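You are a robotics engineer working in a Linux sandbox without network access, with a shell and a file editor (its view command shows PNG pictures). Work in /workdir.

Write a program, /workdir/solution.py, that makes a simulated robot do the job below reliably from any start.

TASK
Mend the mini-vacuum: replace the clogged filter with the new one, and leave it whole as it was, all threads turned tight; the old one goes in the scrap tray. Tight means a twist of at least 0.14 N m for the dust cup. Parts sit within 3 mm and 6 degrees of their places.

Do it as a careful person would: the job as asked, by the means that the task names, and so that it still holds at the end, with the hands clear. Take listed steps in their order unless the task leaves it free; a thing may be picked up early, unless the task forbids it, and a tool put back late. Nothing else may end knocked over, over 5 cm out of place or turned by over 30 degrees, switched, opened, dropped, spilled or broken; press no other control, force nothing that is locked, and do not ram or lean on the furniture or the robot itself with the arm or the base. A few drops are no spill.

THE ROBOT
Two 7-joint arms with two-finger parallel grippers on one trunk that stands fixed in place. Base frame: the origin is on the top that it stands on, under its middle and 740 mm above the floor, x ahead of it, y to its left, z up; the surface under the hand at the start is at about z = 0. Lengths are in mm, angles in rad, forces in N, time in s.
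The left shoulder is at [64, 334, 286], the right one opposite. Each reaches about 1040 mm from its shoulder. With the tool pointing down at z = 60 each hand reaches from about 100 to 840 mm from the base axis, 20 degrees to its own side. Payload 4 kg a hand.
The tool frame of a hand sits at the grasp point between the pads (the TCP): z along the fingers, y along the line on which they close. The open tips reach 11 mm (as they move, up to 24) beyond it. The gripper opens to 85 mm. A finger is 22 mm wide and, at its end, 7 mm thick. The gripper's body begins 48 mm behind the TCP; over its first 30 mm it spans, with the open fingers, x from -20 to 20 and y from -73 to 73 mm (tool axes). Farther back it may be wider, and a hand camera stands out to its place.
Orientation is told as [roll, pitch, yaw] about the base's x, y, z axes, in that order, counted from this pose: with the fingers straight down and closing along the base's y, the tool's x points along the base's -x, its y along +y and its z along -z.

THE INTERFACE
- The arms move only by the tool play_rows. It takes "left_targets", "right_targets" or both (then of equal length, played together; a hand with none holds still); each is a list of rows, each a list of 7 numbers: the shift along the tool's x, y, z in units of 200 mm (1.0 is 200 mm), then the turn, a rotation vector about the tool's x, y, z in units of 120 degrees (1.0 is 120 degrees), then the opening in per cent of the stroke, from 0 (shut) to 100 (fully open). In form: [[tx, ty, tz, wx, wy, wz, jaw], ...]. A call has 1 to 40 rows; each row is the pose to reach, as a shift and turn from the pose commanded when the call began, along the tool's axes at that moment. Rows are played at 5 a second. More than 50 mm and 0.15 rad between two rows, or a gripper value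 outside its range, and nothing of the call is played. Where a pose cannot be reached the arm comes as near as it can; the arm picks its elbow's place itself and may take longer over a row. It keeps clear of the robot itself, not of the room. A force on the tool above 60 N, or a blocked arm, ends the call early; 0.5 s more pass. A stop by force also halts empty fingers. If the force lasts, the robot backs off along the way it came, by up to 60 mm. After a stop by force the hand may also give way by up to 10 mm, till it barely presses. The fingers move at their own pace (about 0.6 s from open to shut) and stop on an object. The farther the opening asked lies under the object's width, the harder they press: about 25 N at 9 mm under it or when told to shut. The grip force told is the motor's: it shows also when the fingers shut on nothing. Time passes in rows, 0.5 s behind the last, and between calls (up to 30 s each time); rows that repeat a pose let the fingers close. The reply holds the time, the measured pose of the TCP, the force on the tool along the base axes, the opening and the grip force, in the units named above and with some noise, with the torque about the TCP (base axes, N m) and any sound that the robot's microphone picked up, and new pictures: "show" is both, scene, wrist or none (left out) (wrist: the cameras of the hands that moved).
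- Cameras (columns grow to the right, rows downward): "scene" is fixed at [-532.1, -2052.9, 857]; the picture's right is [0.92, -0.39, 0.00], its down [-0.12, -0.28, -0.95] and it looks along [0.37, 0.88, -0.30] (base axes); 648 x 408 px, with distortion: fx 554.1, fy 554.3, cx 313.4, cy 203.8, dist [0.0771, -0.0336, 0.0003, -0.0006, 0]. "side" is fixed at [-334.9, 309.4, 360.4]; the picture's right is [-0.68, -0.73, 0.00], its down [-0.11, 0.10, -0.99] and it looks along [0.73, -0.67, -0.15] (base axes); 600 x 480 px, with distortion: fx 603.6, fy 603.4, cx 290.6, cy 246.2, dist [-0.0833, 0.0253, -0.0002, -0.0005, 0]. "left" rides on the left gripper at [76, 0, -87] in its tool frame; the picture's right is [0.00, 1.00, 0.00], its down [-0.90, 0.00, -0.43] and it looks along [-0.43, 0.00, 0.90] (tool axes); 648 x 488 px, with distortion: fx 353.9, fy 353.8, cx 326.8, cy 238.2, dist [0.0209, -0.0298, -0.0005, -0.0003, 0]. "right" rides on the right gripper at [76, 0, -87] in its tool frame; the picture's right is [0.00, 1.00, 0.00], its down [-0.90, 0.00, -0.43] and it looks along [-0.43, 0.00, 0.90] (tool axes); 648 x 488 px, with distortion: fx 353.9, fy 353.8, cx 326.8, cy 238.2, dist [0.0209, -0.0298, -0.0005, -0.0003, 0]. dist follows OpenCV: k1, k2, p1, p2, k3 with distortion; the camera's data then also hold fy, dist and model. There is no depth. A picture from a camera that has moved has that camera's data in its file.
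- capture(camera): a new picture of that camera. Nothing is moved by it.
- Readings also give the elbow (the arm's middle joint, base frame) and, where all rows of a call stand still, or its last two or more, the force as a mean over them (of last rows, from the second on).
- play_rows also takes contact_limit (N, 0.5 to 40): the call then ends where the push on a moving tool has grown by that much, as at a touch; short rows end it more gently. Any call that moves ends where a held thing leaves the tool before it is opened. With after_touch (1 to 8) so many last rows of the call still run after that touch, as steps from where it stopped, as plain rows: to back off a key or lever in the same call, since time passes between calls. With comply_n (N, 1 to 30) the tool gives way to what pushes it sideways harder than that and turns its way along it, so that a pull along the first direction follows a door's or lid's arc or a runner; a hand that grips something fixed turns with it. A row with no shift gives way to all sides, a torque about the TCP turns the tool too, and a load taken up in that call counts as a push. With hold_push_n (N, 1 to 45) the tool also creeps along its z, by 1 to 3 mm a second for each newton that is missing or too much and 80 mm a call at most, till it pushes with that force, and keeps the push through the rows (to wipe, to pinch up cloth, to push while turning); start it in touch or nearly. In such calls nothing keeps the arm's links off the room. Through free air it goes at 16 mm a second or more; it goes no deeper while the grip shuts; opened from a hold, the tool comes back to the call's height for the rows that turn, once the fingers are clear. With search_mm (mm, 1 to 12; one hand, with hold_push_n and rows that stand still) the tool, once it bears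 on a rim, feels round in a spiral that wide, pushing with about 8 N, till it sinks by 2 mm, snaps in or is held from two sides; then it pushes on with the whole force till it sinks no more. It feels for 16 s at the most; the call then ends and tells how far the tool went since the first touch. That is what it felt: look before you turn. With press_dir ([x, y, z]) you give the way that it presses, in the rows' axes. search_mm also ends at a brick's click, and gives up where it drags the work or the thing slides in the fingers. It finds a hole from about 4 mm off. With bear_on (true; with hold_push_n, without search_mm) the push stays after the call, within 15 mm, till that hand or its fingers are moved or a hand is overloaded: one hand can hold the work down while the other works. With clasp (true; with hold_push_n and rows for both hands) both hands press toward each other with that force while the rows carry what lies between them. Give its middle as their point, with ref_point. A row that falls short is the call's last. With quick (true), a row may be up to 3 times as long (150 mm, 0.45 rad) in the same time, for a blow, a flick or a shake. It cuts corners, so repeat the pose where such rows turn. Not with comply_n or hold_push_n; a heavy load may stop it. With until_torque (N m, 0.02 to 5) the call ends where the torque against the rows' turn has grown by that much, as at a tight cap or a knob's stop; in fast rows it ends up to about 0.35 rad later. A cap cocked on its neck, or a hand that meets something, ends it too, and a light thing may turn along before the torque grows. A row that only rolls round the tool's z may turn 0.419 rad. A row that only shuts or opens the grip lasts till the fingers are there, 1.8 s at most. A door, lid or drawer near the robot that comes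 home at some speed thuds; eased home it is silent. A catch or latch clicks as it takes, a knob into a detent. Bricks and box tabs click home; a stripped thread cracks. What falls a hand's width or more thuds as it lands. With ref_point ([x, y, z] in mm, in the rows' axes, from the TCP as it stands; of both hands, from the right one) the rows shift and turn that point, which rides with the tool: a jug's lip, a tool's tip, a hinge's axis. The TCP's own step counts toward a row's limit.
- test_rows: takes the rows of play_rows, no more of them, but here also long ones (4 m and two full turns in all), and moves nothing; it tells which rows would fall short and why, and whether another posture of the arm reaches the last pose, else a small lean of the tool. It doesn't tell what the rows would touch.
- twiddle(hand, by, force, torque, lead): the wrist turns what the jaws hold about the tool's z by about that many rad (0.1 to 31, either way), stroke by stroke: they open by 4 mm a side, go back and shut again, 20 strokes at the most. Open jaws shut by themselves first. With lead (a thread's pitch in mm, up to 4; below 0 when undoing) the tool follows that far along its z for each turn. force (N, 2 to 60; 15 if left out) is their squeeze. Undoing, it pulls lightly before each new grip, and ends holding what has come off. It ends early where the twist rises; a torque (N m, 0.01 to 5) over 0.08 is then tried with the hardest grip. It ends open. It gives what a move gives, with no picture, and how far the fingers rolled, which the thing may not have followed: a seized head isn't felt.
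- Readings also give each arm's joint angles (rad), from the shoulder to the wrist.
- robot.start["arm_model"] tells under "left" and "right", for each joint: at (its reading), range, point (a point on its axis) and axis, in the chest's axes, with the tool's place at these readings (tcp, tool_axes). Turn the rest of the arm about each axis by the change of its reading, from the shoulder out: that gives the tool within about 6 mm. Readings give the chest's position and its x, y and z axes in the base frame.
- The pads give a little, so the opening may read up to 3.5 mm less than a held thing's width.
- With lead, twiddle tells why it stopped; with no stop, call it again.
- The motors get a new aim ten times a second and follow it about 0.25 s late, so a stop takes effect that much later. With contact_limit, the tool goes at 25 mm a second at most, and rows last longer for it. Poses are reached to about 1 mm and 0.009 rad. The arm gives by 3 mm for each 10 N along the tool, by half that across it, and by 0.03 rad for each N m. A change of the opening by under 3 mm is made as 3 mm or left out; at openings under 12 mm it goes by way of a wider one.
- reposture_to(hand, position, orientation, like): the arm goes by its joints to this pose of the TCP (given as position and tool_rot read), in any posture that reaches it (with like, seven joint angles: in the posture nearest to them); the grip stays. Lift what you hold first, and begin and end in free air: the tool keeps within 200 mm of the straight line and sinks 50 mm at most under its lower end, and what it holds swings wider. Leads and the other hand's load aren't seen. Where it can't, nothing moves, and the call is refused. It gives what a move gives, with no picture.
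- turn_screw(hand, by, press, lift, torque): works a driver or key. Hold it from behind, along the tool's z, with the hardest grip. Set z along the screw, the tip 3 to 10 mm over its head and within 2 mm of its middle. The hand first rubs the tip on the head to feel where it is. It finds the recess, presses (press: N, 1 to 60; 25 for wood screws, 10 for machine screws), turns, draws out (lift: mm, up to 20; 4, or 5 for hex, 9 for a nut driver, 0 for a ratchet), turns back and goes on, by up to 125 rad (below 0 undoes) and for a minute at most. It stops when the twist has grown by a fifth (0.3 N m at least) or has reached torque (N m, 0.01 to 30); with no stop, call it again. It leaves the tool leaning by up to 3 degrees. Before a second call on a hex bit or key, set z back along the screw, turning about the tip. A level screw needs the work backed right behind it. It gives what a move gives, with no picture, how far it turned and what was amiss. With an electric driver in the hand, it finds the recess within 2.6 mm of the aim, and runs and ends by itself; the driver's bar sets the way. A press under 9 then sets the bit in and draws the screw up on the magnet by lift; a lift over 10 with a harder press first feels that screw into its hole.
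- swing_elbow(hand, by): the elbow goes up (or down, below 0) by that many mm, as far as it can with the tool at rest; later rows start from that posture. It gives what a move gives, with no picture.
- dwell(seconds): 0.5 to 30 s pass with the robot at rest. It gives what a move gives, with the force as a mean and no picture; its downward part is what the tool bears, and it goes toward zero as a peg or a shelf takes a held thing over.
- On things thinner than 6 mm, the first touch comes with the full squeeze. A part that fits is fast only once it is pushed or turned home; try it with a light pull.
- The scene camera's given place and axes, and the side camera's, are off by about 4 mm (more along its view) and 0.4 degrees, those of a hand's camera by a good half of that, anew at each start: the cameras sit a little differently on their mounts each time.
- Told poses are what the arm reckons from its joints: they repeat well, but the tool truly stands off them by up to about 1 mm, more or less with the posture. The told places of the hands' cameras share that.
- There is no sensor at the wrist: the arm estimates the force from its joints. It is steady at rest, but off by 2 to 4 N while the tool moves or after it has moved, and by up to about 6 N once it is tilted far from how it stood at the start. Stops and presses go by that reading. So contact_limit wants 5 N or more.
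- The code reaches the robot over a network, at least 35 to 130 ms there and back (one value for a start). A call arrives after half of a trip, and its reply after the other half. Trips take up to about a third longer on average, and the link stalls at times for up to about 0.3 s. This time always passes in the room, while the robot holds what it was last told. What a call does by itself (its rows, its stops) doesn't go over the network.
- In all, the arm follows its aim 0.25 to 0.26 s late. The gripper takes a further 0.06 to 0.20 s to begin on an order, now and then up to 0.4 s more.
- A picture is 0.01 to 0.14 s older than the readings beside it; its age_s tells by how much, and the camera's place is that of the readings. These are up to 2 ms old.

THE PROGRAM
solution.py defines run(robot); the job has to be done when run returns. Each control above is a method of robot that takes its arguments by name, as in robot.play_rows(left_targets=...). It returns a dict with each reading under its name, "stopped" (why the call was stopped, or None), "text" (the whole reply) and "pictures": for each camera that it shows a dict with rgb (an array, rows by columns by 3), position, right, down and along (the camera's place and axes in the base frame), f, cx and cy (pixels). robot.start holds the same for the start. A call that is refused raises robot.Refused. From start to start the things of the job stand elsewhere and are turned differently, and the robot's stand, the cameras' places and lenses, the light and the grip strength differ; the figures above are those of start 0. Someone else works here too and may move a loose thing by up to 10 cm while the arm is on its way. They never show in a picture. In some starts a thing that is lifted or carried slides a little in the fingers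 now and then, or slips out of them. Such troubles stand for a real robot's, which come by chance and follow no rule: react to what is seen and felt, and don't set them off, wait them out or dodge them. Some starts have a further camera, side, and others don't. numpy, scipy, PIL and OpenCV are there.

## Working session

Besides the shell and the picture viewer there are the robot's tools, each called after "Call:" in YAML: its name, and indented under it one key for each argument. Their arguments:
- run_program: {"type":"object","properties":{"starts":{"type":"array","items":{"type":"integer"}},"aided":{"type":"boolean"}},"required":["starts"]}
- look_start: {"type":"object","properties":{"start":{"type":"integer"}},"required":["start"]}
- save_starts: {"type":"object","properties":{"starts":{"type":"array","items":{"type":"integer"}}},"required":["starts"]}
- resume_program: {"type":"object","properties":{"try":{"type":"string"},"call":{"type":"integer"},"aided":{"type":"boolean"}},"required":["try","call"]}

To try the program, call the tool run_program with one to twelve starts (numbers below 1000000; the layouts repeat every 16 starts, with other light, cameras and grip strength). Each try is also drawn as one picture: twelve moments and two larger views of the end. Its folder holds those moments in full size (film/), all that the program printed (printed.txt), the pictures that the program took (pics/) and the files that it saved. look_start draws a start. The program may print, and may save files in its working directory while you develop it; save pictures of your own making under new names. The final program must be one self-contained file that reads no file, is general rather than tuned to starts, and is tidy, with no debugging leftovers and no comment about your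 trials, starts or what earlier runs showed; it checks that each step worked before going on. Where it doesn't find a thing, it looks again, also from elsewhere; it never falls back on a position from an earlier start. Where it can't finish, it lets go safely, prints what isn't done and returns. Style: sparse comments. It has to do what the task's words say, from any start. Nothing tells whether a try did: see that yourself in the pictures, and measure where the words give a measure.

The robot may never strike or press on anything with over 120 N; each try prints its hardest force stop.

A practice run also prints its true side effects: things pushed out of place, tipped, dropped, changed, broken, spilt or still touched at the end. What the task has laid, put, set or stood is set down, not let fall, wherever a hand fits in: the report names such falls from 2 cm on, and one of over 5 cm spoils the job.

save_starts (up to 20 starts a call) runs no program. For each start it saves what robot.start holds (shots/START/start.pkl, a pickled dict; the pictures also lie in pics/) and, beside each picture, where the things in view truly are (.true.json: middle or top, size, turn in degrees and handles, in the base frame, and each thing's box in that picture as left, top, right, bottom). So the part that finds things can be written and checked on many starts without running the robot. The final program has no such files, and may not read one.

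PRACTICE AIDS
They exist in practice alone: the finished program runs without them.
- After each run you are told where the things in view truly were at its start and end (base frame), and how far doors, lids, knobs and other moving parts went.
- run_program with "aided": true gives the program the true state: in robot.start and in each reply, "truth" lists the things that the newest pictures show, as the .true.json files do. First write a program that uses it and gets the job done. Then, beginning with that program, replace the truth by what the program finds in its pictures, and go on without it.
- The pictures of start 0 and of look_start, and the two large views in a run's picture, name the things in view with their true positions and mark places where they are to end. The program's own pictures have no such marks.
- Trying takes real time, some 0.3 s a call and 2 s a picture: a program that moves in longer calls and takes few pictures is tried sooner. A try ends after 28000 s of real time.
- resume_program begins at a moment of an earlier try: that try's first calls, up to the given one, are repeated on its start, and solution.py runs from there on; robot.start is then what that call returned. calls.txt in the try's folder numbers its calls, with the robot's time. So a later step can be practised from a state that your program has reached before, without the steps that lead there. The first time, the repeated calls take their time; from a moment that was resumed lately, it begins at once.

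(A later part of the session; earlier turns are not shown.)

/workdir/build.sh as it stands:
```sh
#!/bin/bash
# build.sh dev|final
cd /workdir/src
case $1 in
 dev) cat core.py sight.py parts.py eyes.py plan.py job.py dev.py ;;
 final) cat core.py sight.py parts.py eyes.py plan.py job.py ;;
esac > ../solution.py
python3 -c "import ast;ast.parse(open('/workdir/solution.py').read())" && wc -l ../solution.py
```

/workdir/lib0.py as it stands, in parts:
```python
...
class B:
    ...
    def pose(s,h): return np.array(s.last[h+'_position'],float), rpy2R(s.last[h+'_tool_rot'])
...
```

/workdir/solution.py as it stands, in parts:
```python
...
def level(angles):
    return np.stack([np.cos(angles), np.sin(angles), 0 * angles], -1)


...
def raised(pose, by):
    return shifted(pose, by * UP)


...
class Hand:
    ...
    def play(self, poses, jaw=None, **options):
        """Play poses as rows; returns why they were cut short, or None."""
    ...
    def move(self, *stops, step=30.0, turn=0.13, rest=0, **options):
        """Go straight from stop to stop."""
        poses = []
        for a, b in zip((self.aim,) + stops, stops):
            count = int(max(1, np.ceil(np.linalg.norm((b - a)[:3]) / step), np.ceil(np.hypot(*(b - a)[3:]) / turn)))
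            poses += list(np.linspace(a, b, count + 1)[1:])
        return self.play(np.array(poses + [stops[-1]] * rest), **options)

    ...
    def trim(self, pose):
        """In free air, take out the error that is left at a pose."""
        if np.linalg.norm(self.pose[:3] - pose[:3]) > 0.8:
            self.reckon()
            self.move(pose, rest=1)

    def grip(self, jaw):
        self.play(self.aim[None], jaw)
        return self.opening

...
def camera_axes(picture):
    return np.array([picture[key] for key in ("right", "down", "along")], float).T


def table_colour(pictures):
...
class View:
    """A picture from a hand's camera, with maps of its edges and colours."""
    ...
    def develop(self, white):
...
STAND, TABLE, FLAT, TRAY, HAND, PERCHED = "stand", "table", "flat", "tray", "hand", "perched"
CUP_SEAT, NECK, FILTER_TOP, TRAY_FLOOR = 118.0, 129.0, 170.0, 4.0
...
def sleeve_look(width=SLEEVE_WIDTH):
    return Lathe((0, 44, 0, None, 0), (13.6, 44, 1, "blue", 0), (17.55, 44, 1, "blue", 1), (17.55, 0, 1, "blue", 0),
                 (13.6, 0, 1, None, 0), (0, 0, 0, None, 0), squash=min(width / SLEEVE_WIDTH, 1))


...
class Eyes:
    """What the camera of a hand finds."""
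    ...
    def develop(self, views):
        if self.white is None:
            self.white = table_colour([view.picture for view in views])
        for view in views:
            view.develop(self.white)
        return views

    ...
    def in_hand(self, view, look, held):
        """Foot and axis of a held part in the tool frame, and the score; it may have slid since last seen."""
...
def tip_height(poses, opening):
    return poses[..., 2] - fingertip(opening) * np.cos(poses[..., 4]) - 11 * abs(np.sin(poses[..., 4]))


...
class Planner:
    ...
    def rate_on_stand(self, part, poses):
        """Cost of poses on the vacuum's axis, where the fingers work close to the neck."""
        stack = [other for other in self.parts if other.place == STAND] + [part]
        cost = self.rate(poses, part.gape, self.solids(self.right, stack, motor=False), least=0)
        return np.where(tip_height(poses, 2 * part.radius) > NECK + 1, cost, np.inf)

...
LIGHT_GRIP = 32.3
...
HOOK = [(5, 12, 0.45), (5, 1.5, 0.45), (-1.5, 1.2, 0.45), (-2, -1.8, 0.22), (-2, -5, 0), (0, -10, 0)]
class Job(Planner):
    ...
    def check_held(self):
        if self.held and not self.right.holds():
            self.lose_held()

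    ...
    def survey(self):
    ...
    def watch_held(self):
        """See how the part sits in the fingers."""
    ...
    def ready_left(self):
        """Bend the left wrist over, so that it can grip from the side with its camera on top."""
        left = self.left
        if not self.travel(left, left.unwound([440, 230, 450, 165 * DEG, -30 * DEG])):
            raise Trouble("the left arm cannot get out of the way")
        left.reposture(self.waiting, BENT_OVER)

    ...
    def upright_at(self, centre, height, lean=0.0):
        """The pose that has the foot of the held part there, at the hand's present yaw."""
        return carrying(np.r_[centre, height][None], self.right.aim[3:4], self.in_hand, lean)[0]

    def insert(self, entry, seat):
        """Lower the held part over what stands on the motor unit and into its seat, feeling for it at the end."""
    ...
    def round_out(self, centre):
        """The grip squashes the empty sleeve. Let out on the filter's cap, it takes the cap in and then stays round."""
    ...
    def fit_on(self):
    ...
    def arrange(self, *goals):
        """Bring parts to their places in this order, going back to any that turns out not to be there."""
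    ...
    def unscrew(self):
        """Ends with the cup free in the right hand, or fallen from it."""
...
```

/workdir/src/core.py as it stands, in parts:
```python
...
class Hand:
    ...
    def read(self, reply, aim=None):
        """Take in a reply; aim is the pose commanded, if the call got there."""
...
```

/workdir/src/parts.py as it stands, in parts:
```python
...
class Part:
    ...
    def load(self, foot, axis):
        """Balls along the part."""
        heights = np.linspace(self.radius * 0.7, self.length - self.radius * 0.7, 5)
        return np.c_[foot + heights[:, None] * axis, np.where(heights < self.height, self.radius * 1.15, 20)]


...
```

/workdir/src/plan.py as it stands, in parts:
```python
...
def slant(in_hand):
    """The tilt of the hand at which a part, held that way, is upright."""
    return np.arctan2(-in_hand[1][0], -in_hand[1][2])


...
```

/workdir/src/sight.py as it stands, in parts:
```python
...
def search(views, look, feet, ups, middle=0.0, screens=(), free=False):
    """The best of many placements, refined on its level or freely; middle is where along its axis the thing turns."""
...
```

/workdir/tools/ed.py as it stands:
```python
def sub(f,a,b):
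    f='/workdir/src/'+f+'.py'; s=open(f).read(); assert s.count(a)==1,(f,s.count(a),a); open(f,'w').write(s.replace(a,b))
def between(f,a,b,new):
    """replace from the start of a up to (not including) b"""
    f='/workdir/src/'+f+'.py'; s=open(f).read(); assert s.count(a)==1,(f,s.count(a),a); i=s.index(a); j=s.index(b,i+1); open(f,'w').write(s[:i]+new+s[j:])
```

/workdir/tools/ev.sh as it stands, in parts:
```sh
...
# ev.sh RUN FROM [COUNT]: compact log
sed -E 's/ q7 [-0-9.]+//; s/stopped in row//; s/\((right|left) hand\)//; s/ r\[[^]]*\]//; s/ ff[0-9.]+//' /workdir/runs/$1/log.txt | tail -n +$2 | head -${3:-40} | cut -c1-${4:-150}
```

View /workdir/view/m2.png

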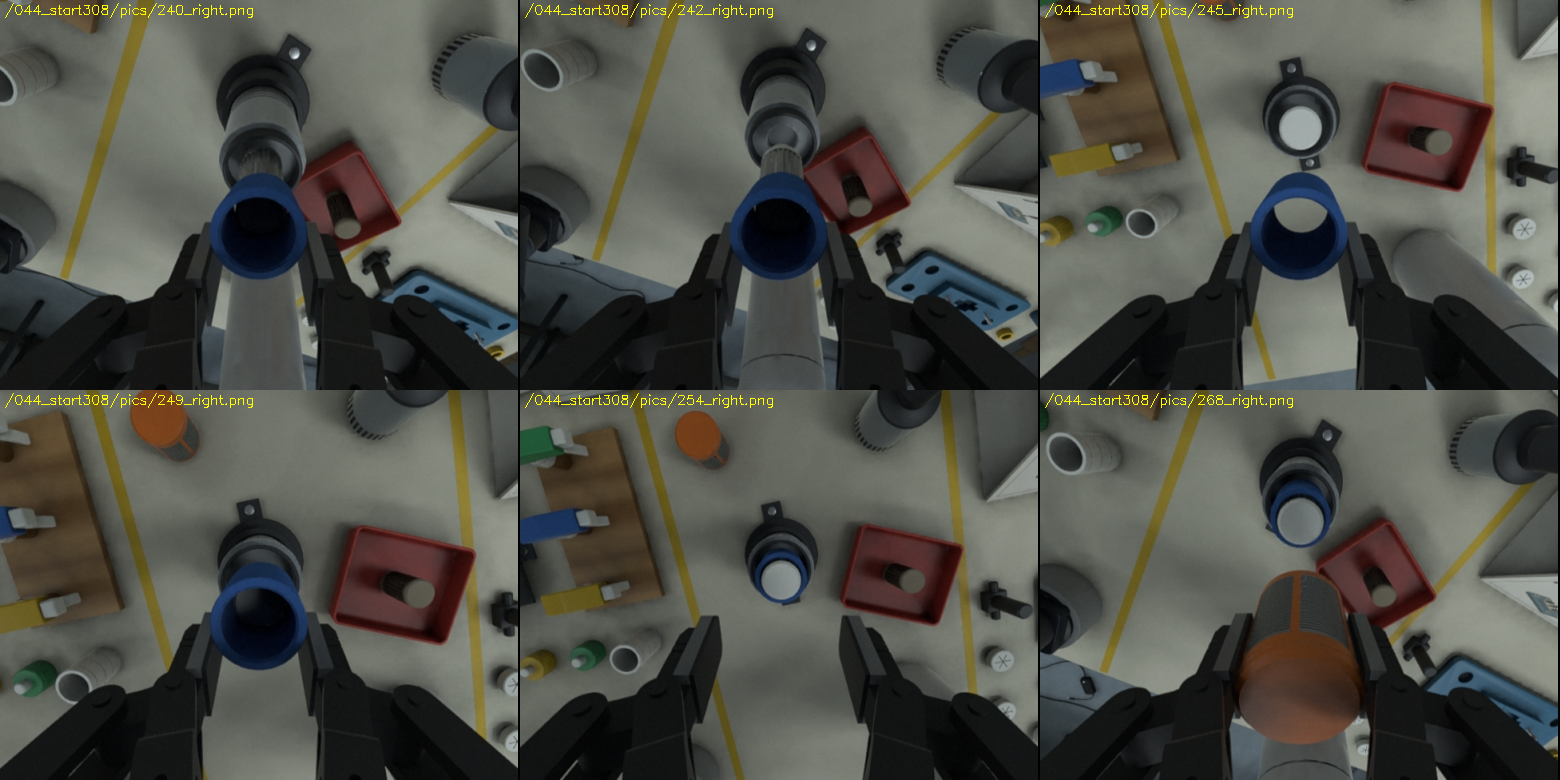

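```bash
cd /workdir; python3 - <<'E' | head -70
import re,glob
for f in sorted(glob.glob('runs/03[89]_*/log.txt')+glob.glob('runs/04[0-3]_*/log.txt')):
    L=open(f).read().split('\n')
    for i,l in enumerate(L):
        if l.startswith('   insert foam'):
            j=i
            while not L[j].startswith('   seat'): j-=1
            seg=L[j:i]
            meth='hook' if any('hook_on' in x for x in seg) else 'round'
            held=[x for x in seg if x.startswith('   held')]
            pre=[x for x in L[j-3:j] if x.startswith('   held')]
            loc=[x for x in L[j-3:j] if x.startswith('   locate')]
            ops=[re.search(r' o([\d.]+)',x).group(1) for x in seg if re.search(r' o([\d.]+) ',x)]
            touch=''.join('T' if 'TOUCH' in x else '-' for x in seg if 'round_out' in x or 'hook_on' in x)
            h=held[-1] if held else ''
            g=lambda p,s:(re.search(p,s) or [0,'?'])[1]
            nxt=' '.join(x[x.index('fit_on')+6:] for x in L[i+1:i+4] if 'PIC' in x and 'fit_on' in x and 'new filter' in x)
            nxt=g(r'(new filter[^;]*)',nxt)
            print(f[5:8],f[14:17],meth,touch,l.split()[3],'o',ops[-5:-2] if l.split()[3]=='True' else ops[-3:],'sl',g(r'slant([-\d.]+)',pre[-1] if pre else ''),'->',g(r'slant([-\d.]+)',h),'in',g(r'in\[([^\]]*)',h),'z',g(r'at\[\S+ \S+ ([^\]]*)',h),'t',g(r' t(\d+)$',h),nxt if nxt!='?' else '')
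E
```

```text
038 200 round ----- True o ['33.2', '32.8', '35.1'] sl -1.0 -> -2.6 in -1.9 -0.3 41.0 z 163.9 t 1 
038 201 round ----- False o ['32.4', '32.4', '35.6'] sl -1.1 -> -6.2 in -1.4 0.0 38.2 z 167.4 t 5 
038 201 hook -- True o ['35.6', '35.6'] sl -6.4 -> -6.4 in -1.3 0.1 38.0 z 160.1 t 1 
038 202 round -T--- False o ['32.4', '32.4', '35.5'] sl -1.4 -> -9.9 in -1.2 -0.0 38.2 z 167.7 t 7 
038 202 hook -- True o ['35.5', '35.5'] sl -10.1 -> -9.8 in -1.2 0.0 38.1 z 159.9 t 1 
038 203 round -T--- True o ['32.8', '32.8', '34.0'] sl -1.0 -> -3.4 in -0.6 -0.1 42.2 z 163.9 t 2 
038 204 round ------ True o ['32.4', '32.8', '34.4'] sl -1.0 -> -3.6 in -1.4 -0.0 50.1 z 154.3 t 2 
038 204 round ----- True o ['32.4', '32.4', '34.0'] sl -1.3 -> -6.2 in -0.9 0.2 35.9 z 164.9 t 4 
038 204 round ------ False o ['32.4', '32.4', '34.4'] sl -1.2 -> -28.2 in -12.4 -0.3 42.3 z 164.7 t 17 
038 204 hook -- True o ['34.4', '34.4'] sl -18.7 -> -18.1 in -2.1 0.1 40.9 z 159.7 t 1 
038 205 round ----- True o ['33.3', '33.3', '33.9'] sl -1.3 -> -7.0 in -1.8 -0.0 42.6 z 163.2 t 5 
038 206 round -T--- True o ['32.6', '33.3', '34.6'] sl -1.0 -> -1.6 in 0.4 -0.3 42.3 z 163.4 t 0 
038 207 round -T--- True o ['33.3', '32.7', '34.5'] sl -0.8 -> -3.2 in -1.1 -0.1 42.0 z 164.0 t 2 
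038 209 round ------ True o ['32.6', '33.3', '35.4'] sl -0.9 -> -5.3 in -3.4 0.0 42.9 z 164.2 t 4 
038 211 round ----- True o ['32.4', '32.7', '34.5'] sl -0.8 -> -5.8 in -2.6 0.1 40.6 z 166.3 t 4 
038 212 round ----- True o ['33.3', '33.3', '34.5'] sl -1.0 -> -4.2 in -0.9 0.2 46.3 z 158.7 t 3 
038 214 round ----- True o ['32.7', '32.7', '33.8'] sl -1.0 -> -2.5 in 0.3 0.3 39.5 z 165.3 t 1 
039 221 round ------ True o ['32.9', '33.2', '35.1'] sl -1.0 -> -2.1 in -2.3 0.2 41.2 z 165.0 t 1 
039 222 round ----- True o ['32.8', '32.8', '35.2'] sl -1.3 -> -5.1 in -1.8 0.0 39.8 z 165.0 t 3 
039 223 round -T--- True o ['32.7', '32.7', '34.0'] sl -0.8 -> -1.5 in -0.0 0.1 39.3 z 166.2 t 0 
039 226 round ----- True o ['33.1', '33.1', '34.8'] sl -1.0 -> -7.5 in -3.0 0.2 42.5 z 163.7 t 6 
039 228 round ----- True o ['32.8', '32.8', '34.3'] sl 30.9 -> 24.1 in 18.5 0.4 39.3 z 162.1 t 8 
040 240 round -T--- False o ['32.8', '33.3', '35.1'] sl -0.8 -> -5.4 in -1.2 0.1 37.5 z 168.6 t 4 
040 240 hook --- True o ['35.1', '35.1', '35.1'] sl -5.8 -> -5.7 in -0.8 -0.0 37.0 z 160.1 t 1 
040 240 hook -- True o ['35.1', '35.1'] sl -0.7 -> -0.5 in -2.9 0.2 42.2 z 159.5 t 1 
040 241 round --T--- False o ['32.5', '32.8', '34.3'] sl -1.0 -> -4.9 in 0.3 0.3 36.6 z 168.7 t 3 
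040 241 hook -- True o ['34.3', '34.3'] sl -5.1 -> -5.0 in 0.2 0.2 36.4 z 160.4 t 1 
040 242 round ----- True o ['32.7', '32.7', '35.1'] sl -1.1 -> -5.9 in -1.4 0.0 37.4 z 167.4 t 4 
040 243 round ----- True o ['33.2', '33.2', '34.8'] sl -0.7 -> -7.1 in -1.2 0.1 40.3 z 164.8 t 6 
040 244 round -T--- True o ['32.6', '32.6', '34.0'] sl -0.9 -> -1.9 in 1.5 0.0 38.6 z 166.4 t 1 
040 245 round ----- True o ['33.2', '33.2', '34.5'] sl -0.9 -> -5.1 in -2.5 0.2 48.4 z 157.5 t 4 
040 246 round ------ False o ['32.4', '32.7', '35.1'] sl -1.4 -> -9.2 in -2.3 0.2 38.7 z 166.7 t 7 
040 246 hook -- True o ['35.1', '35.1'] sl -9.6 -> -9.2 in -2.3 0.2 38.7 z 160.0 t 1 
040 247 round ----- True o ['32.8', '33.2', '35.2'] sl -1.0 -> -5.0 in -3.3 0.2 41.9 z 163.9 t 4 
040 248 round ----- True o ['32.8', '32.8', '34.4'] sl -1.1 -> -7.3 in -2.1 -0.2 41.1 z 165.0 t 5 
040 249 round -T--- True o ['33.1', '33.1', '34.8'] sl -0.7 -> -4.0 in -0.0 0.1 41.3 z 164.3 t 2 
040 250 round ----- True o ['33.1', '33.1', '34.5'] sl -1.1 -> -8.4 in -1.2 0.2 46.3 z 156.8 t 7 
040 251 round -T--- True o ['32.5', '32.5', '34.4'] sl -0.9 -> -2.6 in 0.2 -0.0 39.9 z 165.7 t 1 
043 245 round ----- True o ['33.2', '33.2', '34.5'] sl -0.7 -> -6.8 in -1.7 0.3 41.9 z 163.5 t 5 
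043 252 round ----- False o ['33.2', '33.2', '35.6'] sl -0.7 -> -14.5 in -1.4 -0.1 36.8 z 167.7 t 14 
043 252 round -T--- True o ['32.4', '32.4', '34.4'] sl -1.2 -> -2.2 in -0.0 -0.1 40.1 z 165.6 t 1 
043 253 round -T--- False o ['32.4', '32.8', '35.3'] sl -0.9 -> -11.1 in -0.5 -0.1 37.4 z 167.5 t 10 
043 253 hook -- True o ['35.3', '35.3'] sl -11.6 -> -11.4 in -0.4 -0.2 37.2 z 160.5 t 1 
043 254 round -T--- True o ['33.2', '33.2', '35.3'] sl -0.8 -> -3.9 in -0.9 0.6 40.2 z 165.7 t 3 
043 255 round -T--- True o ['32.9', '32.9', '34.3'] sl -0.5 -> -5.0 in 0.1 -0.1 39.5 z 165.2 t 4 
043 256 round ----- True o ['33.3', '33.3', '34.4'] sl -0.9 -> -7.0 in -3.1 0.3 43.7 z 162.3 t 5 
043 257 round -T--- False o ['32.8', '33.2', '34.8'] sl -0.8 -> -11.7 in -2.1 0.2 39.7 z 166.2 t 10 
043 257 hook -- True o ['34.8', '34.8'] sl -12.1 -> -12.1 in -2.1 0.2 39.4 z 159.6 t 1 
043 258 round ----- True o ['32.5', '32.5', '34.8'] sl -1.1 -> -3.0 in -0.6 0.2 39.4 z 166.3 t 2 
043 259 round ----- True o ['32.5', '32.5', '34.3'] sl -0.9 -> -6.0 in -1.4 0.0 39.3 z 165.9 t 5 
043 260 round --T--- True o ['32.6', '32.6', '34.9'] sl -0.5 -> -1.7 in 0.1 0.0 37.1 z 167.7 t 1 
043 261 round -T--- True o ['32.3', '32.6', '34.3'] sl -1.4 -> -2.3 in -0.8 0.7 39.9 z 165.8 t 1 
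043 262 round -T--- True o ['32.8', '33.2', '34.3'] sl -1.2 -> -1.1 in 1.7 0.0 52.2 z 167.4 t 1 
```

```bash
cd /workdir; cat > /tmp/off.py <<'E'
import re,glob,json,numpy as np
from scipy.spatial.transform import Rotation as R
rows=[]
for f in sorted(glob.glob('runs/03[89]_*/log.txt')+glob.glob('runs/04[0-3]_*/log.txt')+glob.glob('runs/04[5-9]_*/log.txt')):
    L=open(f).read().split('\n'); S=json.load(open(f[:-7]+'shots.json'))
    for i,l in enumerate(L):
        if l.startswith('   insert foam'):
            j=i
            while not L[j].startswith('   seat'): j-=1
            seg=L[j:i]
            if any('hook_on' in x for x in seg): continue
            k=j
            while 'PIC#' not in L[k]: k-=1
            sh=S[L[k].split()[0]]; T={t['name']:t for t in sh['truth'] if 'centre' in t}
            if 'foam sleeve' not in T or 'new filter' not in T: continue
            vec=lambda p,s:np.array(re.search(p+r'\[([^\]]*)',s).group(1).split(),float)
            pre=[x for x in L[k:j] if x.startswith('   held')][0]; loc=[x for x in L[k:j] if x.startswith('   locate')][0]
            tcp0=np.array(sh['reply']['right_position']); M=R.from_euler('xyz',sh['reply']['right_tool_rot']).as_matrix()@np.diag([-1,1,-1])
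            ro=[x for x in seg if 'round_out' in x]; rest=[x for x in ro if float(re.search(r' o([\d.]+) ',x).group(1))<30][-1]
            tcp1=vec(' p',rest)
            off=np.array(T['foam sleeve']['centre'])+tcp1-tcp0-T['new filter']['centre']; off[2]=0
            x=M[:,0]*[1,1,0]; x/=np.linalg.norm(x); y=M[:,1]
            h=[x for x in seg if x.startswith('   held')][-1]
            d=float(re.search(r'slant([-\d.]+)',h).group(1))-float(re.search(r'slant([-\d.]+)',pre).group(1))
            es,ef=vec('err',pre),vec('err',loc)
            ctl=(tcp1-tcp0+vec(' at',pre)-vec(' at',loc))
            rows.append((off@x,off@y,d,es@x,ef@x,ctl@x,es@y,ef@y,ctl@y,vec(' in',pre)[0],float(re.search(r'slant([-\d.]+)',pre).group(1)),T['foam sleeve']['tilt']))
            print(f[5:8],f[14:17],' '.join(f'{v:5.1f}' for v in rows[-1]),l.split()[3])
rows=np.array(rows); rows=rows[abs(rows[:,10])<5]
print('offx offy dslant  sleeve_ex filter_ex ctlx | y..')
print(np.round(np.median(rows,0),2)); print(np.round(rows.std(0),2)); print(np.round(np.corrcoef(rows.T)[2],2))
E
python3 /tmp/off.py | head -60
```

```text
038 200  -0.1   0.4  -1.6   0.3   0.0   0.2  -0.4   0.0  -0.1  -1.6  -1.0   1.0 True
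038 201   0.6  -0.5  -5.1  -0.1   0.3   0.2   0.0  -0.9   0.0  -1.6  -1.1   1.0 False
038 202   0.1   0.1  -8.5   0.3   0.2   0.2  -0.6  -0.7  -0.1  -1.4  -1.4   1.0 False
038 203   0.2   0.4  -2.4   0.3   0.3   0.2  -0.4  -0.2   0.7  -0.7  -1.0   1.0 True
038 204  -0.2  -0.3  -2.6   1.1   0.5   0.5   0.2  -0.2   0.1  -0.9  -1.0   1.0 True
038 204   0.2   0.4  -4.9   0.6   0.0   0.8  -0.1  -0.1   0.7  -1.2  -1.3   1.0 True
038 204   1.6   0.7 -27.0   0.3   1.1   0.9  -0.6  -0.4   0.7  -2.2  -1.2   1.0 False
038 205  -0.0  -0.9  -5.7   0.6   0.3  -0.1   0.2  -1.0   0.7  -0.9  -1.3   1.0 True
038 206   0.0   0.3  -0.6   1.3   1.0   0.1   0.2   0.5  -0.0   0.4  -1.0   1.0 True
038 207   0.1   0.9  -2.4  -0.2  -0.3   0.2  -0.9  -0.4   0.6  -1.4  -0.8   1.0 True
038 209   0.1   0.6  -4.4  -0.3  -0.3  -0.1   0.2  -0.1   1.2  -2.3  -0.9   1.0 True
038 211   0.4   0.5  -5.0  -0.3  -0.1   0.3  -0.5  -0.2   0.4  -2.0  -0.8   1.0 True
038 212   0.3  -0.4  -3.2  -0.1   0.2   0.1   0.2  -0.3   0.4  -0.7  -1.0   1.0 True
038 214  -0.1  -0.3  -1.5   0.4  -0.3   0.5   0.2  -0.1   0.3  -0.4  -1.0   1.0 True
039 221   0.1  -0.5  -1.1  -0.3  -0.7   0.5   0.7   0.5  -0.1  -1.7  -1.0   1.0 True
039 222  -0.0   0.5  -3.8   0.2   0.2   0.0  -0.6  -0.7   0.8  -0.8  -1.3   1.0 True
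039 223   0.1  -0.0  -0.7   0.5   0.3   0.3   0.3   0.2   0.4  -0.5  -0.8   1.0 True
039 226   1.1  -0.2  -6.5  -0.7   0.6  -0.2   0.7   0.1   0.1  -2.7  -1.0   1.0 True
039 228   1.1  -0.4  -6.8  -0.5   0.5   0.3   0.2  -0.1   0.3  17.7  30.9   0.0 True
040 240   0.1  -0.8  -4.6   1.0   0.9  -0.0   0.3  -0.1  -0.2  -0.4  -0.8   0.0 False
040 241   0.9   0.3  -3.9   1.0   1.3   0.6   0.5   0.4   0.6  -0.8  -1.0   1.0 False
040 242   1.4   0.9  -4.8   0.2   1.0   0.6   0.1   0.5   0.1  -1.3  -1.1   1.0 True
040 243   1.8  -0.5  -6.4  -0.4   0.9   0.5   0.3   0.1  -0.4  -0.7  -0.7   1.0 True
040 244   0.9   0.5  -1.0  -0.3  -0.0   0.5   0.1   0.4  -0.5   1.0  -0.9   1.0 True
040 245  -0.2  -0.3  -4.2  -0.2  -0.8   0.4  -0.1  -0.1  -0.1  -2.0  -0.9   1.0 True
040 246   1.0   0.3  -7.8  -0.3   0.8  -0.2   0.3   0.7   0.1  -2.3  -1.4   1.0 False
040 247   0.2  -1.4  -4.0  -0.3  -0.3   0.2   0.8  -0.2  -0.5  -2.1  -1.0   1.0 True
040 248   0.1   0.5  -6.2  -0.2   0.3  -0.6  -0.3   0.3   0.2  -1.8  -1.1   1.0 True
040 249   0.1  -0.4  -3.3   0.5   0.6   0.1   0.2  -0.0  -0.4   0.5  -0.7   1.0 True
040 250   0.1   0.1  -7.3   0.6   0.3   0.4   0.2   0.2  -0.1  -0.5  -1.1   1.0 True
040 251  -0.7   0.1  -1.7   1.1   0.5  -0.1  -0.1  -0.2  -0.1  -0.5  -0.9   1.0 True
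043 245  -0.4   0.0  -6.1   0.2  -0.4   0.4   0.1  -0.3   0.8  -1.8  -0.7   2.0 True
043 252   1.7  -0.1 -13.8  -0.0   0.9   0.8   0.1   0.1  -0.2  -1.6  -0.7   1.0 False
043 252  -0.2   0.2  -1.0   1.1   0.6   0.3   0.2  -0.2   0.9  -0.5  -1.2   1.0 True
043 253   1.6  -0.8 -10.2   0.1   0.9   0.8   0.1  -0.4  -0.3  -0.2  -0.9   1.0 False
043 254   0.7  -0.6  -3.1   0.4   1.0   0.2   1.0   0.3   0.2  -0.2  -0.8   1.0 True
043 255   1.0   1.1  -4.5  -0.3   0.3   0.2  -0.2   0.5   0.6   0.0  -0.5   1.0 True
043 256   0.1  -1.0  -6.1  -0.1   0.1  -0.1  -0.1  -0.9  -0.0  -2.4  -0.9   1.0 True
043 257   1.3  -0.4 -10.9   0.1   0.5   0.7   0.7   0.3  -0.1  -1.3  -0.8   1.0 False
043 258  -0.4  -0.1  -1.9   0.1  -0.1  -0.3  -0.2  -0.5  -0.0  -0.9  -1.1   1.0 True
043 259   0.0   0.3  -5.1   0.2  -0.1   0.2  -0.1  -0.1   0.2  -1.4  -0.9   1.0 True
043 260   0.5   0.4  -1.2   0.3   0.5   0.2  -0.4   0.2   0.2  -0.2  -0.5   1.0 True
043 261   0.5  -1.9  -0.9   0.3   0.4   0.4   1.0  -0.3  -0.6  -1.4  -1.4   1.0 True
043 262  -0.6  -0.4   0.1   0.4   0.2  -0.4  -0.0  -0.6   0.4   1.0  -1.2   1.0 True
offx offy dslant  sleeve_ex filter_ex ctlx | y..
[ 0.13  0.02 -4.2   0.21  0.29  0.22  0.09 -0.09  0.13 -0.9  -1.    1.  ]
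[0.62 0.62 4.51 0.47 0.48 0.34 0.42 0.4  0.41 0.89 0.22 0.22]
[-0.6  -0.11  1.    0.19 -0.34 -0.39  0.17  0.1  -0.07  0.41  0.08 -0.04]
```

```bash
cd /workdir; cat > /tmp/c308.py <<'E'
import json,sys,numpy as np,cv2,types,glob
m=types.ModuleType('sol'); sys.modules['sol']=m; exec(open('/workdir/solution.py').read(),m.__dict__); G=m
def pic(f):
    j=json.load(open(f+'.json')); j['rgb']=cv2.imread(f+'.png')[...,::-1].copy()
    for k in('position','right','down','along'): j[k]=np.array(j[k])
    j.setdefault('f',j.get('fx')); return j
d='runs/044_start308/pics/'
mount=[np.array(x) for x in json.load(open('runs/043_start252/mount.json'))]
white=G.table_colour([pic(d+n+'_right') for n in('008','012','015','019')])
e=G.Eyes.__new__(G.Eyes)
for n,op in (('170',20.5),('177',35.3),('179',35.3),('202',20.5),('209',35),('211',35),('234',20.5),('240',34.6),('242',34.6),('245',34.6),('249',34.6)):
    p=pic(d+n+'_right'); tool=G.camera_axes(p)@mount[1].T; tcp=p['position']-tool@mount[0]
    v=G.View(p,mount,tcp,op); v.develop(white)
    ih,s=e.in_hand(v,G.sleeve_look(op),(np.array([-1,0,38.]),-G.UP))
    foot,ax=tcp+tool@ih[0],tool@ih[1]; lean=np.hypot(*ax[:2])
    print(n,'tcp',tcp.round(1),'tilt',round(np.degrees(np.arccos(-tool[2,2])),1),'in',ih[0].round(1),'slant %.1f'%np.degrees(G.slant(ih)),'foot',foot.round(1),'lean %.2f'%lean,'high %.1f'%(foot[2]+17.5*lean),'%.2f'%s)
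E
python3 /tmp/c308.py 2>&1 | tail -12; cat >> /tmp/off.py <<'E'
r=rows[rows[:,2]>-20]; A=np.c_[np.ones(len(r)),r[:,0],r[:,9]]; c=np.linalg.lstsq(A,r[:,2],rcond=None)[0]; print('fit',c.round(2),(A@c-r[:,2]).std())
E
python3 /tmp/off.py | tail -1
```

```text
170 tcp [ 255.9 -213.9  240.9] tilt 1.2 in [-2.  -0.3 35.7] slant -0.8 foot [ 254.6 -214.4  205.1] lean 0.00 high 205.2 0.86
177 tcp [ 285.4 -196.5  206.9] tilt 1.2 in [-6.5 -0.1 36.3] slant -27.1 foot [ 280.3 -199.1  170.4] lean 0.44 high 178.1 1.00
179 tcp [ 284.7 -196.7  241.9] tilt 1.3 in [-6.  -0.2 35.7] slant -27.2 foot [ 279.9 -199.   206.2] lean 0.44 high 213.9 1.06
202 tcp [ 256.6 -214.5  241. ] tilt 0.8 in [-1.7 -0.1 35.7] slant -0.6 foot [ 255.5 -215.   205.3] lean 0.00 high 205.3 0.92
209 tcp [ 284.3 -196.6  205.7] tilt 1.0 in [-2.7 -0.3 35.8] slant -16.3 foot [ 282.  -197.3  169.8] lean 0.27 high 174.5 0.98
211 tcp [ 284.1 -196.3  240.9] tilt 1.2 in [-2.7 -0.3 35.4] slant -16.8 foot [ 281.9 -197.   205.4] lean 0.28 high 210.3 1.02
234 tcp [ 264.7 -209.2  240.6] tilt 8.8 in [ 4.6 -0.1 35. ] slant 8.8 foot [ 263.9 -209.3  205.3] lean 0.00 high 205.3 0.86
240 tcp [ 284.7 -196.2  207.4] tilt 9.1 in [-3.2 -0.6 42.1] slant -23.7 foot [ 275.9 -200.5  166.3] lean 0.54 high 175.8 0.93
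242 tcp [ 284.1 -196.5  241.1] tilt 9.3 in [ 4.2 -0.7 42.2] slant -14.6 foot [ 281.5 -197.1  198.8] lean 0.40 high 205.9 0.95
245 tcp [ 235.9 -189.7  252.4] tilt 9.2 in [-4.2 -0.1 43.4] slant -23.7 foot [ 238.7 -190.1  208.9] lean 0.25 high 213.3 0.84
249 tcp [ 266.4 -195.8  201.3] tilt 15.6 in [ 4.2 -0.6 41.7] slant -15.0 foot [ 281.5 -198.4  162.2] lean 0.01 high 162.4 1.02
fit [-2.09 -2.78  1.23] 2.1526769124498037
```

```bash
cd /workdir; cat src/exp.py; cat tools/mkdrop.sh | head -20; grep -n "" runs/043_start253/log.txt | sed -n '/seat .*/,$p' | grep -A28 "round_out" | sed -E 's/ q7 [-0-9.]+//; s/ ff[0-9.]+//' | cut -c1-150 | head -32
```

```text
def _run(robot):
    job = Job(robot); cup, shroud, sleeve, old, new = job.parts
    job.ready_left(); job.survey(); job.unscrew(); job.arrange((cup, TABLE), (shroud, TABLE))
    job.new = old; dice=np.random.default_rng(); plain=job.slip_over; res=[]
    def off(centre):
        d=1.2*level(dice.uniform(0,6.3))[:2]; z=dice.choice([-1.,1.])
        print('   OFFSET',_f1(d),z,'yaw',f'{job.right.aim[3]:.2f}'); old.height+=z
        try: r=plain(centre+d); res.append('+' if r else '-'); return r
        finally: old.height-=z
    job.slip_over=off
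    try:
        for k in range(5):
            job.mishaps=5
            job.arrange((sleeve,TABLE)); job.arrange((old,STAND),(sleeve,STAND))
    finally: print('Not',''.join(res))
cd /workdir; ./build.sh dev; python3 - <<'PY'
s=open('/workdir/solution.py').read()
s=s.replace("DROPS=False","""def DROPS(d):
    N=['dust','mesh','foam','clog','new','foam','mesh','dust']
    return [(N[k],k+1,'travel' if d.random()<.8 else 'rise',round(d.uniform(.2,.95),2)) for k in (int(d.integers(0,4)),int(d.integers(4,8)))]""")
open('/workdir/solution.py','w').write(s)
PY
164:142 t258 R  round_out<slip_over p[281.8 -250.0 214.9] r[0.00 0.02 -2.83] F[0.4 0.6 -0.5] o20.3
165:143 t260 R  round_out<slip_over p[282.1 -250.0 208.1] r[0.00 0.02 -2.83] F[0.5 -1.4 0.1] o20.3 stopped in row 7 (right hand): TOUCH
166:144 t261 R  round_out<slip_over p[281.9 -249.9 208.1] r[-0.01 0.02 -2.83] F[0.1 -1.6 -1.8] o32.4
167:145 t263 R  round_out<slip_over p[281.0 -250.2 206.3] r[-0.00 0.02 -2.83] F[-0.3 -2.0 0.5] o32.8
168:146 t264 R  grip<round_out p[281.2 -250.3 205.0] r[-0.00 0.02 -2.83] F[-0.7 -1.9 -0.8] o35.3
169:147 PIC#36 watch_held<slip_over foam sleeve [285, -249, 188] y-93 t10
170:   held foam sleeve 0.48 0.97 in[-0.5 -0.1 37.4] slant-11.1 hand at[281.3 -250.0 167.5] ax[0.17 0.05 0.98] err[-0.1 0.1 1.2] t10
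171:   insert foam sleeve False off -0.4 0.3 49.5
172:148 t266 R  rise<fit_on p[280.9 -250.3 239.9] r[-0.00 0.02 -2.83] F[0.2 -0.9 -2.0] o35.3
173:149 PIC#37 watch_held<fit_on foam sleeve [284, -249, 223] y-93 t10
174:   held foam sleeve 1.00 1.00 in[-0.5 -0.2 37.2] slant-11.5 hand at[281.0 -250.0 202.7] ax[0.17 0.05 0.98] err[0.8 0.2 1.4] t10
175:151 t270 R  travel<go_above p[286.2 -297.3 239.5] r[-0.01 0.20 -1.47] F[0.0 -1.1 1.6] o35.3
176:152 PIC#38 watch_held<fit_on foam sleeve [286, -291, 223] y-15 t1
177:   held foam sleeve 0.91 0.91 in[-0.5 -0.2 37.2] slant-11.6 hand at[285.2 -290.6 202.9] err[-0.8 0.5 1.9] t1
178:   locate new filter 0.66 stand at[280.4 -250.2 110.0] err[-0.6 0.8 0.0] t0
179:   seat 0.66 280.4 -250.2 0.0 0.0
180:153 t273 R  hook_on<slip_over p[278.8 -235.7 218.6] r[-0.00 -0.25 -1.46] F[-1.2 -1.6 0.0] o35.3
181:154 t278 R  hook_on<slip_over p[281.2 -256.6 197.0] r[-0.01 0.20 -1.47] F[0.9 -1.4 0.5] o35.3
182:155 PIC#39 watch_held<slip_over foam sleeve [281, -250, 181] y-15 t1
183:   held foam sleeve 0.95 0.96 in[-0.4 -0.2 37.2] slant-11.4 hand at[280.0 -249.7 160.5] ax[0.01 0.00 1.00] err[-0.8 0.3 1.5] t1
184:156 t279 R  slip_over<fit_on p[281.5 -256.7 197.1] r[-0.01 0.20 -1.47] F[0.9 -1.4 0.3] o35.3
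185:157 t282 R  slip_over<fit_on p[282.0 -257.2 156.1] r[-0.01 0.20 -1.47] F[1.3 -0.5 1.0] o35.3 stopped in row 11 (right hand): TOUCH
186:   insert foam sleeve True off 0.4 -0.1 1.6
187:158 t283 R  grip<let_go p[281.2 -257.2 155.6] r[0.01 0.20 -1.46] F[0.8 -0.7 -0.7] o52.7
188:159 t285 R  rise<let_go p[280.2 -257.3 240.4] r[0.01 0.20 -1.46] F[0.5 -0.1 -2.4] o52.7
189:160 PIC#40 fit_on<advance foam sleeve [281, -250, 140] y-15 t0
190:   locate foam sleeve 0.78 stand at[280.4 -248.7 118.0] err[-0.6 1.3 0.0] t0
191:162 t289 R  travel<go_above p[108.9 -167.6 125.6] r[0.00 -0.35 -1.67] F[0.1 -0.8 0.2] o60.8
192:163 PIC#41 approach<grasp 
193:   locate mesh shroud 0.98 table at[108.2 -168.0 0.0] err[-0.8 -0.0 0.0] t0
194:164 t292 R  approach<grasp p[108.5 -168.1 84.0] r[0.00 -0.35 -1.68] F[-1.4 -1.3 -0.3] o60.8
195:165 PIC#42 approach<grasp 
```

```bash
cd /workdir; cp -r src view/src_044; python3 - <<'E'
import sys; sys.path.insert(0,'tools')
from ed import sub,between
between('job',"    def round_out(self, centre):","    def fit_on(self):",'''    def round_out(self, centre):
        """The grip squashes the empty sleeve. Let out on the filter's cap, it takes the cap in and then stays round."""
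        right = self.right
        rest = self.upright_at(centre + SET_BACK * level(right.aim[3])[:2], FILTER_TOP)
        right.move(raised(rest, 8), step=8, rest=1)
        right.trim(raised(rest, 8))
        right.move(raised(rest, -1.5), step=1.5, contact_limit=5)
        self.check_held()
        right.play(np.array([right.aim] * 5), LIGHT_GRIP)
        right.move(raised(right.aim, -2.5), step=1)
        right.grip(0)
        self.check_held()

    def hook(self, centre, side):
        """Poses that put the round sleeve over the filter's cap at a slant, which centres it, and straighten it."""
        ahead = level(self.right.aim[3])[:2]
        return np.array([self.upright_at(centre + side * out * ahead, FILTER_TOP + up, side * lean)
                         for out, up, lean in HOOK])

    def hook_on(self, centre):
        right, hooks = self.right, np.array([self.hook(centre, side) for side in (1, -1)])
        clear, *way = hooks[np.argmin(self.rate_on_stand(self.sleeve, hooks[:, 0]))]
        right.move(clear, step=8, turn=0.08, rest=1)
        right.trim(clear)
        right.move(*way, step=2.5, turn=0.05, contact_limit=8)
        self.check_held()

    def hook_further(self, centre):
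        """Go on with a sleeve that has tipped and caught the cap by its low side; pulled off, it may drag the filter."""
        right, sleeve = self.right, self.sleeve
        way = self.hook(centre, np.copysign(1, sleeve.axis @ level(right.aim[3])))[2:]
        caught = right.opening >= LIGHT_GRIP and sleeve.foot[2] - sleeve.radius * sleeve.lean < FILTER_TOP - 2
        if not (caught and np.isfinite(self.rate_on_stand(sleeve, way)).all()):
            return False
        right.move(*way, step=2.5, turn=0.05, contact_limit=8)
        self.check_held()
        return True

    def over_cap(self):
        sleeve = self.sleeve
        self.watch_held()
        highest = sleeve.foot[2] + sleeve.radius * sleeve.lean
        return self.right.opening >= LIGHT_GRIP and sleeve.lean < 0.2 and highest < FILTER_TOP - 1

    def slip_over(self, centre):
        """Get the sleeve's mouth over the filter's cap, see that it is, and slide it down."""
        right, sleeve = self.right, self.sleeve
        if right.opening < LIGHT_GRIP:
            self.round_out(centre)
        else:
            self.hook_on(centre)
        if not (self.over_cap() or self.hook_further(centre) and self.over_cap()):
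            return False
        home = self.upright_at(centre, sleeve.seat)
        right.move(self.upright_at(centre, sleeve.foot[2]), step=2, turn=0.05)
        right.move(raised(home, max(NECK + 1 - tip_height(home, right.opening), -1)), step=4, contact_limit=8)
        self.check_held()
        return right.pose[2] - home[2] < 32

''')
sub('job',"LIGHT_GRIP = 32.3\n","LIGHT_GRIP, SET_BACK = 32.3, 0.6\n")
sub('parts','''    def solids(self):
''','''    @property
    def lean(self):
        return np.hypot(*self.axis[:2])

    def solids(self):
''')
E
cat > src/exp.py <<'E'

def _run(robot):
    job = Job(robot); cup, shroud, sleeve, old, new = job.parts
    job.ready_left(); job.survey(); job.unscrew(); job.arrange((cup, TABLE), (shroud, TABLE))
    job.new = old; dice=np.random.default_rng(); plain=job.slip_over; res=[]; us=list(dice.permutation([1.6,2.0,-1.0,0,1.2])); cur=[0]
    def off(centre):
        d=-cur[0]*level(job.right.aim[3])[:2]
        print('   OFFSET',cur[0])
        r=plain(centre+d); res.append('+' if r else '-'); return r
    job.slip_over=off
    try:
        for k in range(5):
            job.mishaps=[]; cur[0]=us[k]
            job.arrange((sleeve,TABLE)); job.arrange((old,STAND),(sleeve,STAND))
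    finally: print('Done',''.join(res))
E
cat > tools/mkexp.sh <<'E'
cd /workdir; ./build.sh dev; cat src/exp.py >> solution.py
E
bash tools/mkexp.sh; timeout 300 python3 tools/fake.py 0 2>&1 | tail -3 | cut -c1-200
```

```text
1692 ../solution.py
0 [230.0, -200.0] 7s T348  t:dus66 p:dus12 t:dus63 p:dus(136,-44)144 t:mes-144 p:mes(122,82)-108 t:foa-144 p:foa(-60,96)-90 t:clo-144/10 p:clo(44,-144)168/10 t:new(-86,-163)162/40 p:new-144/40 t:foa(-
```

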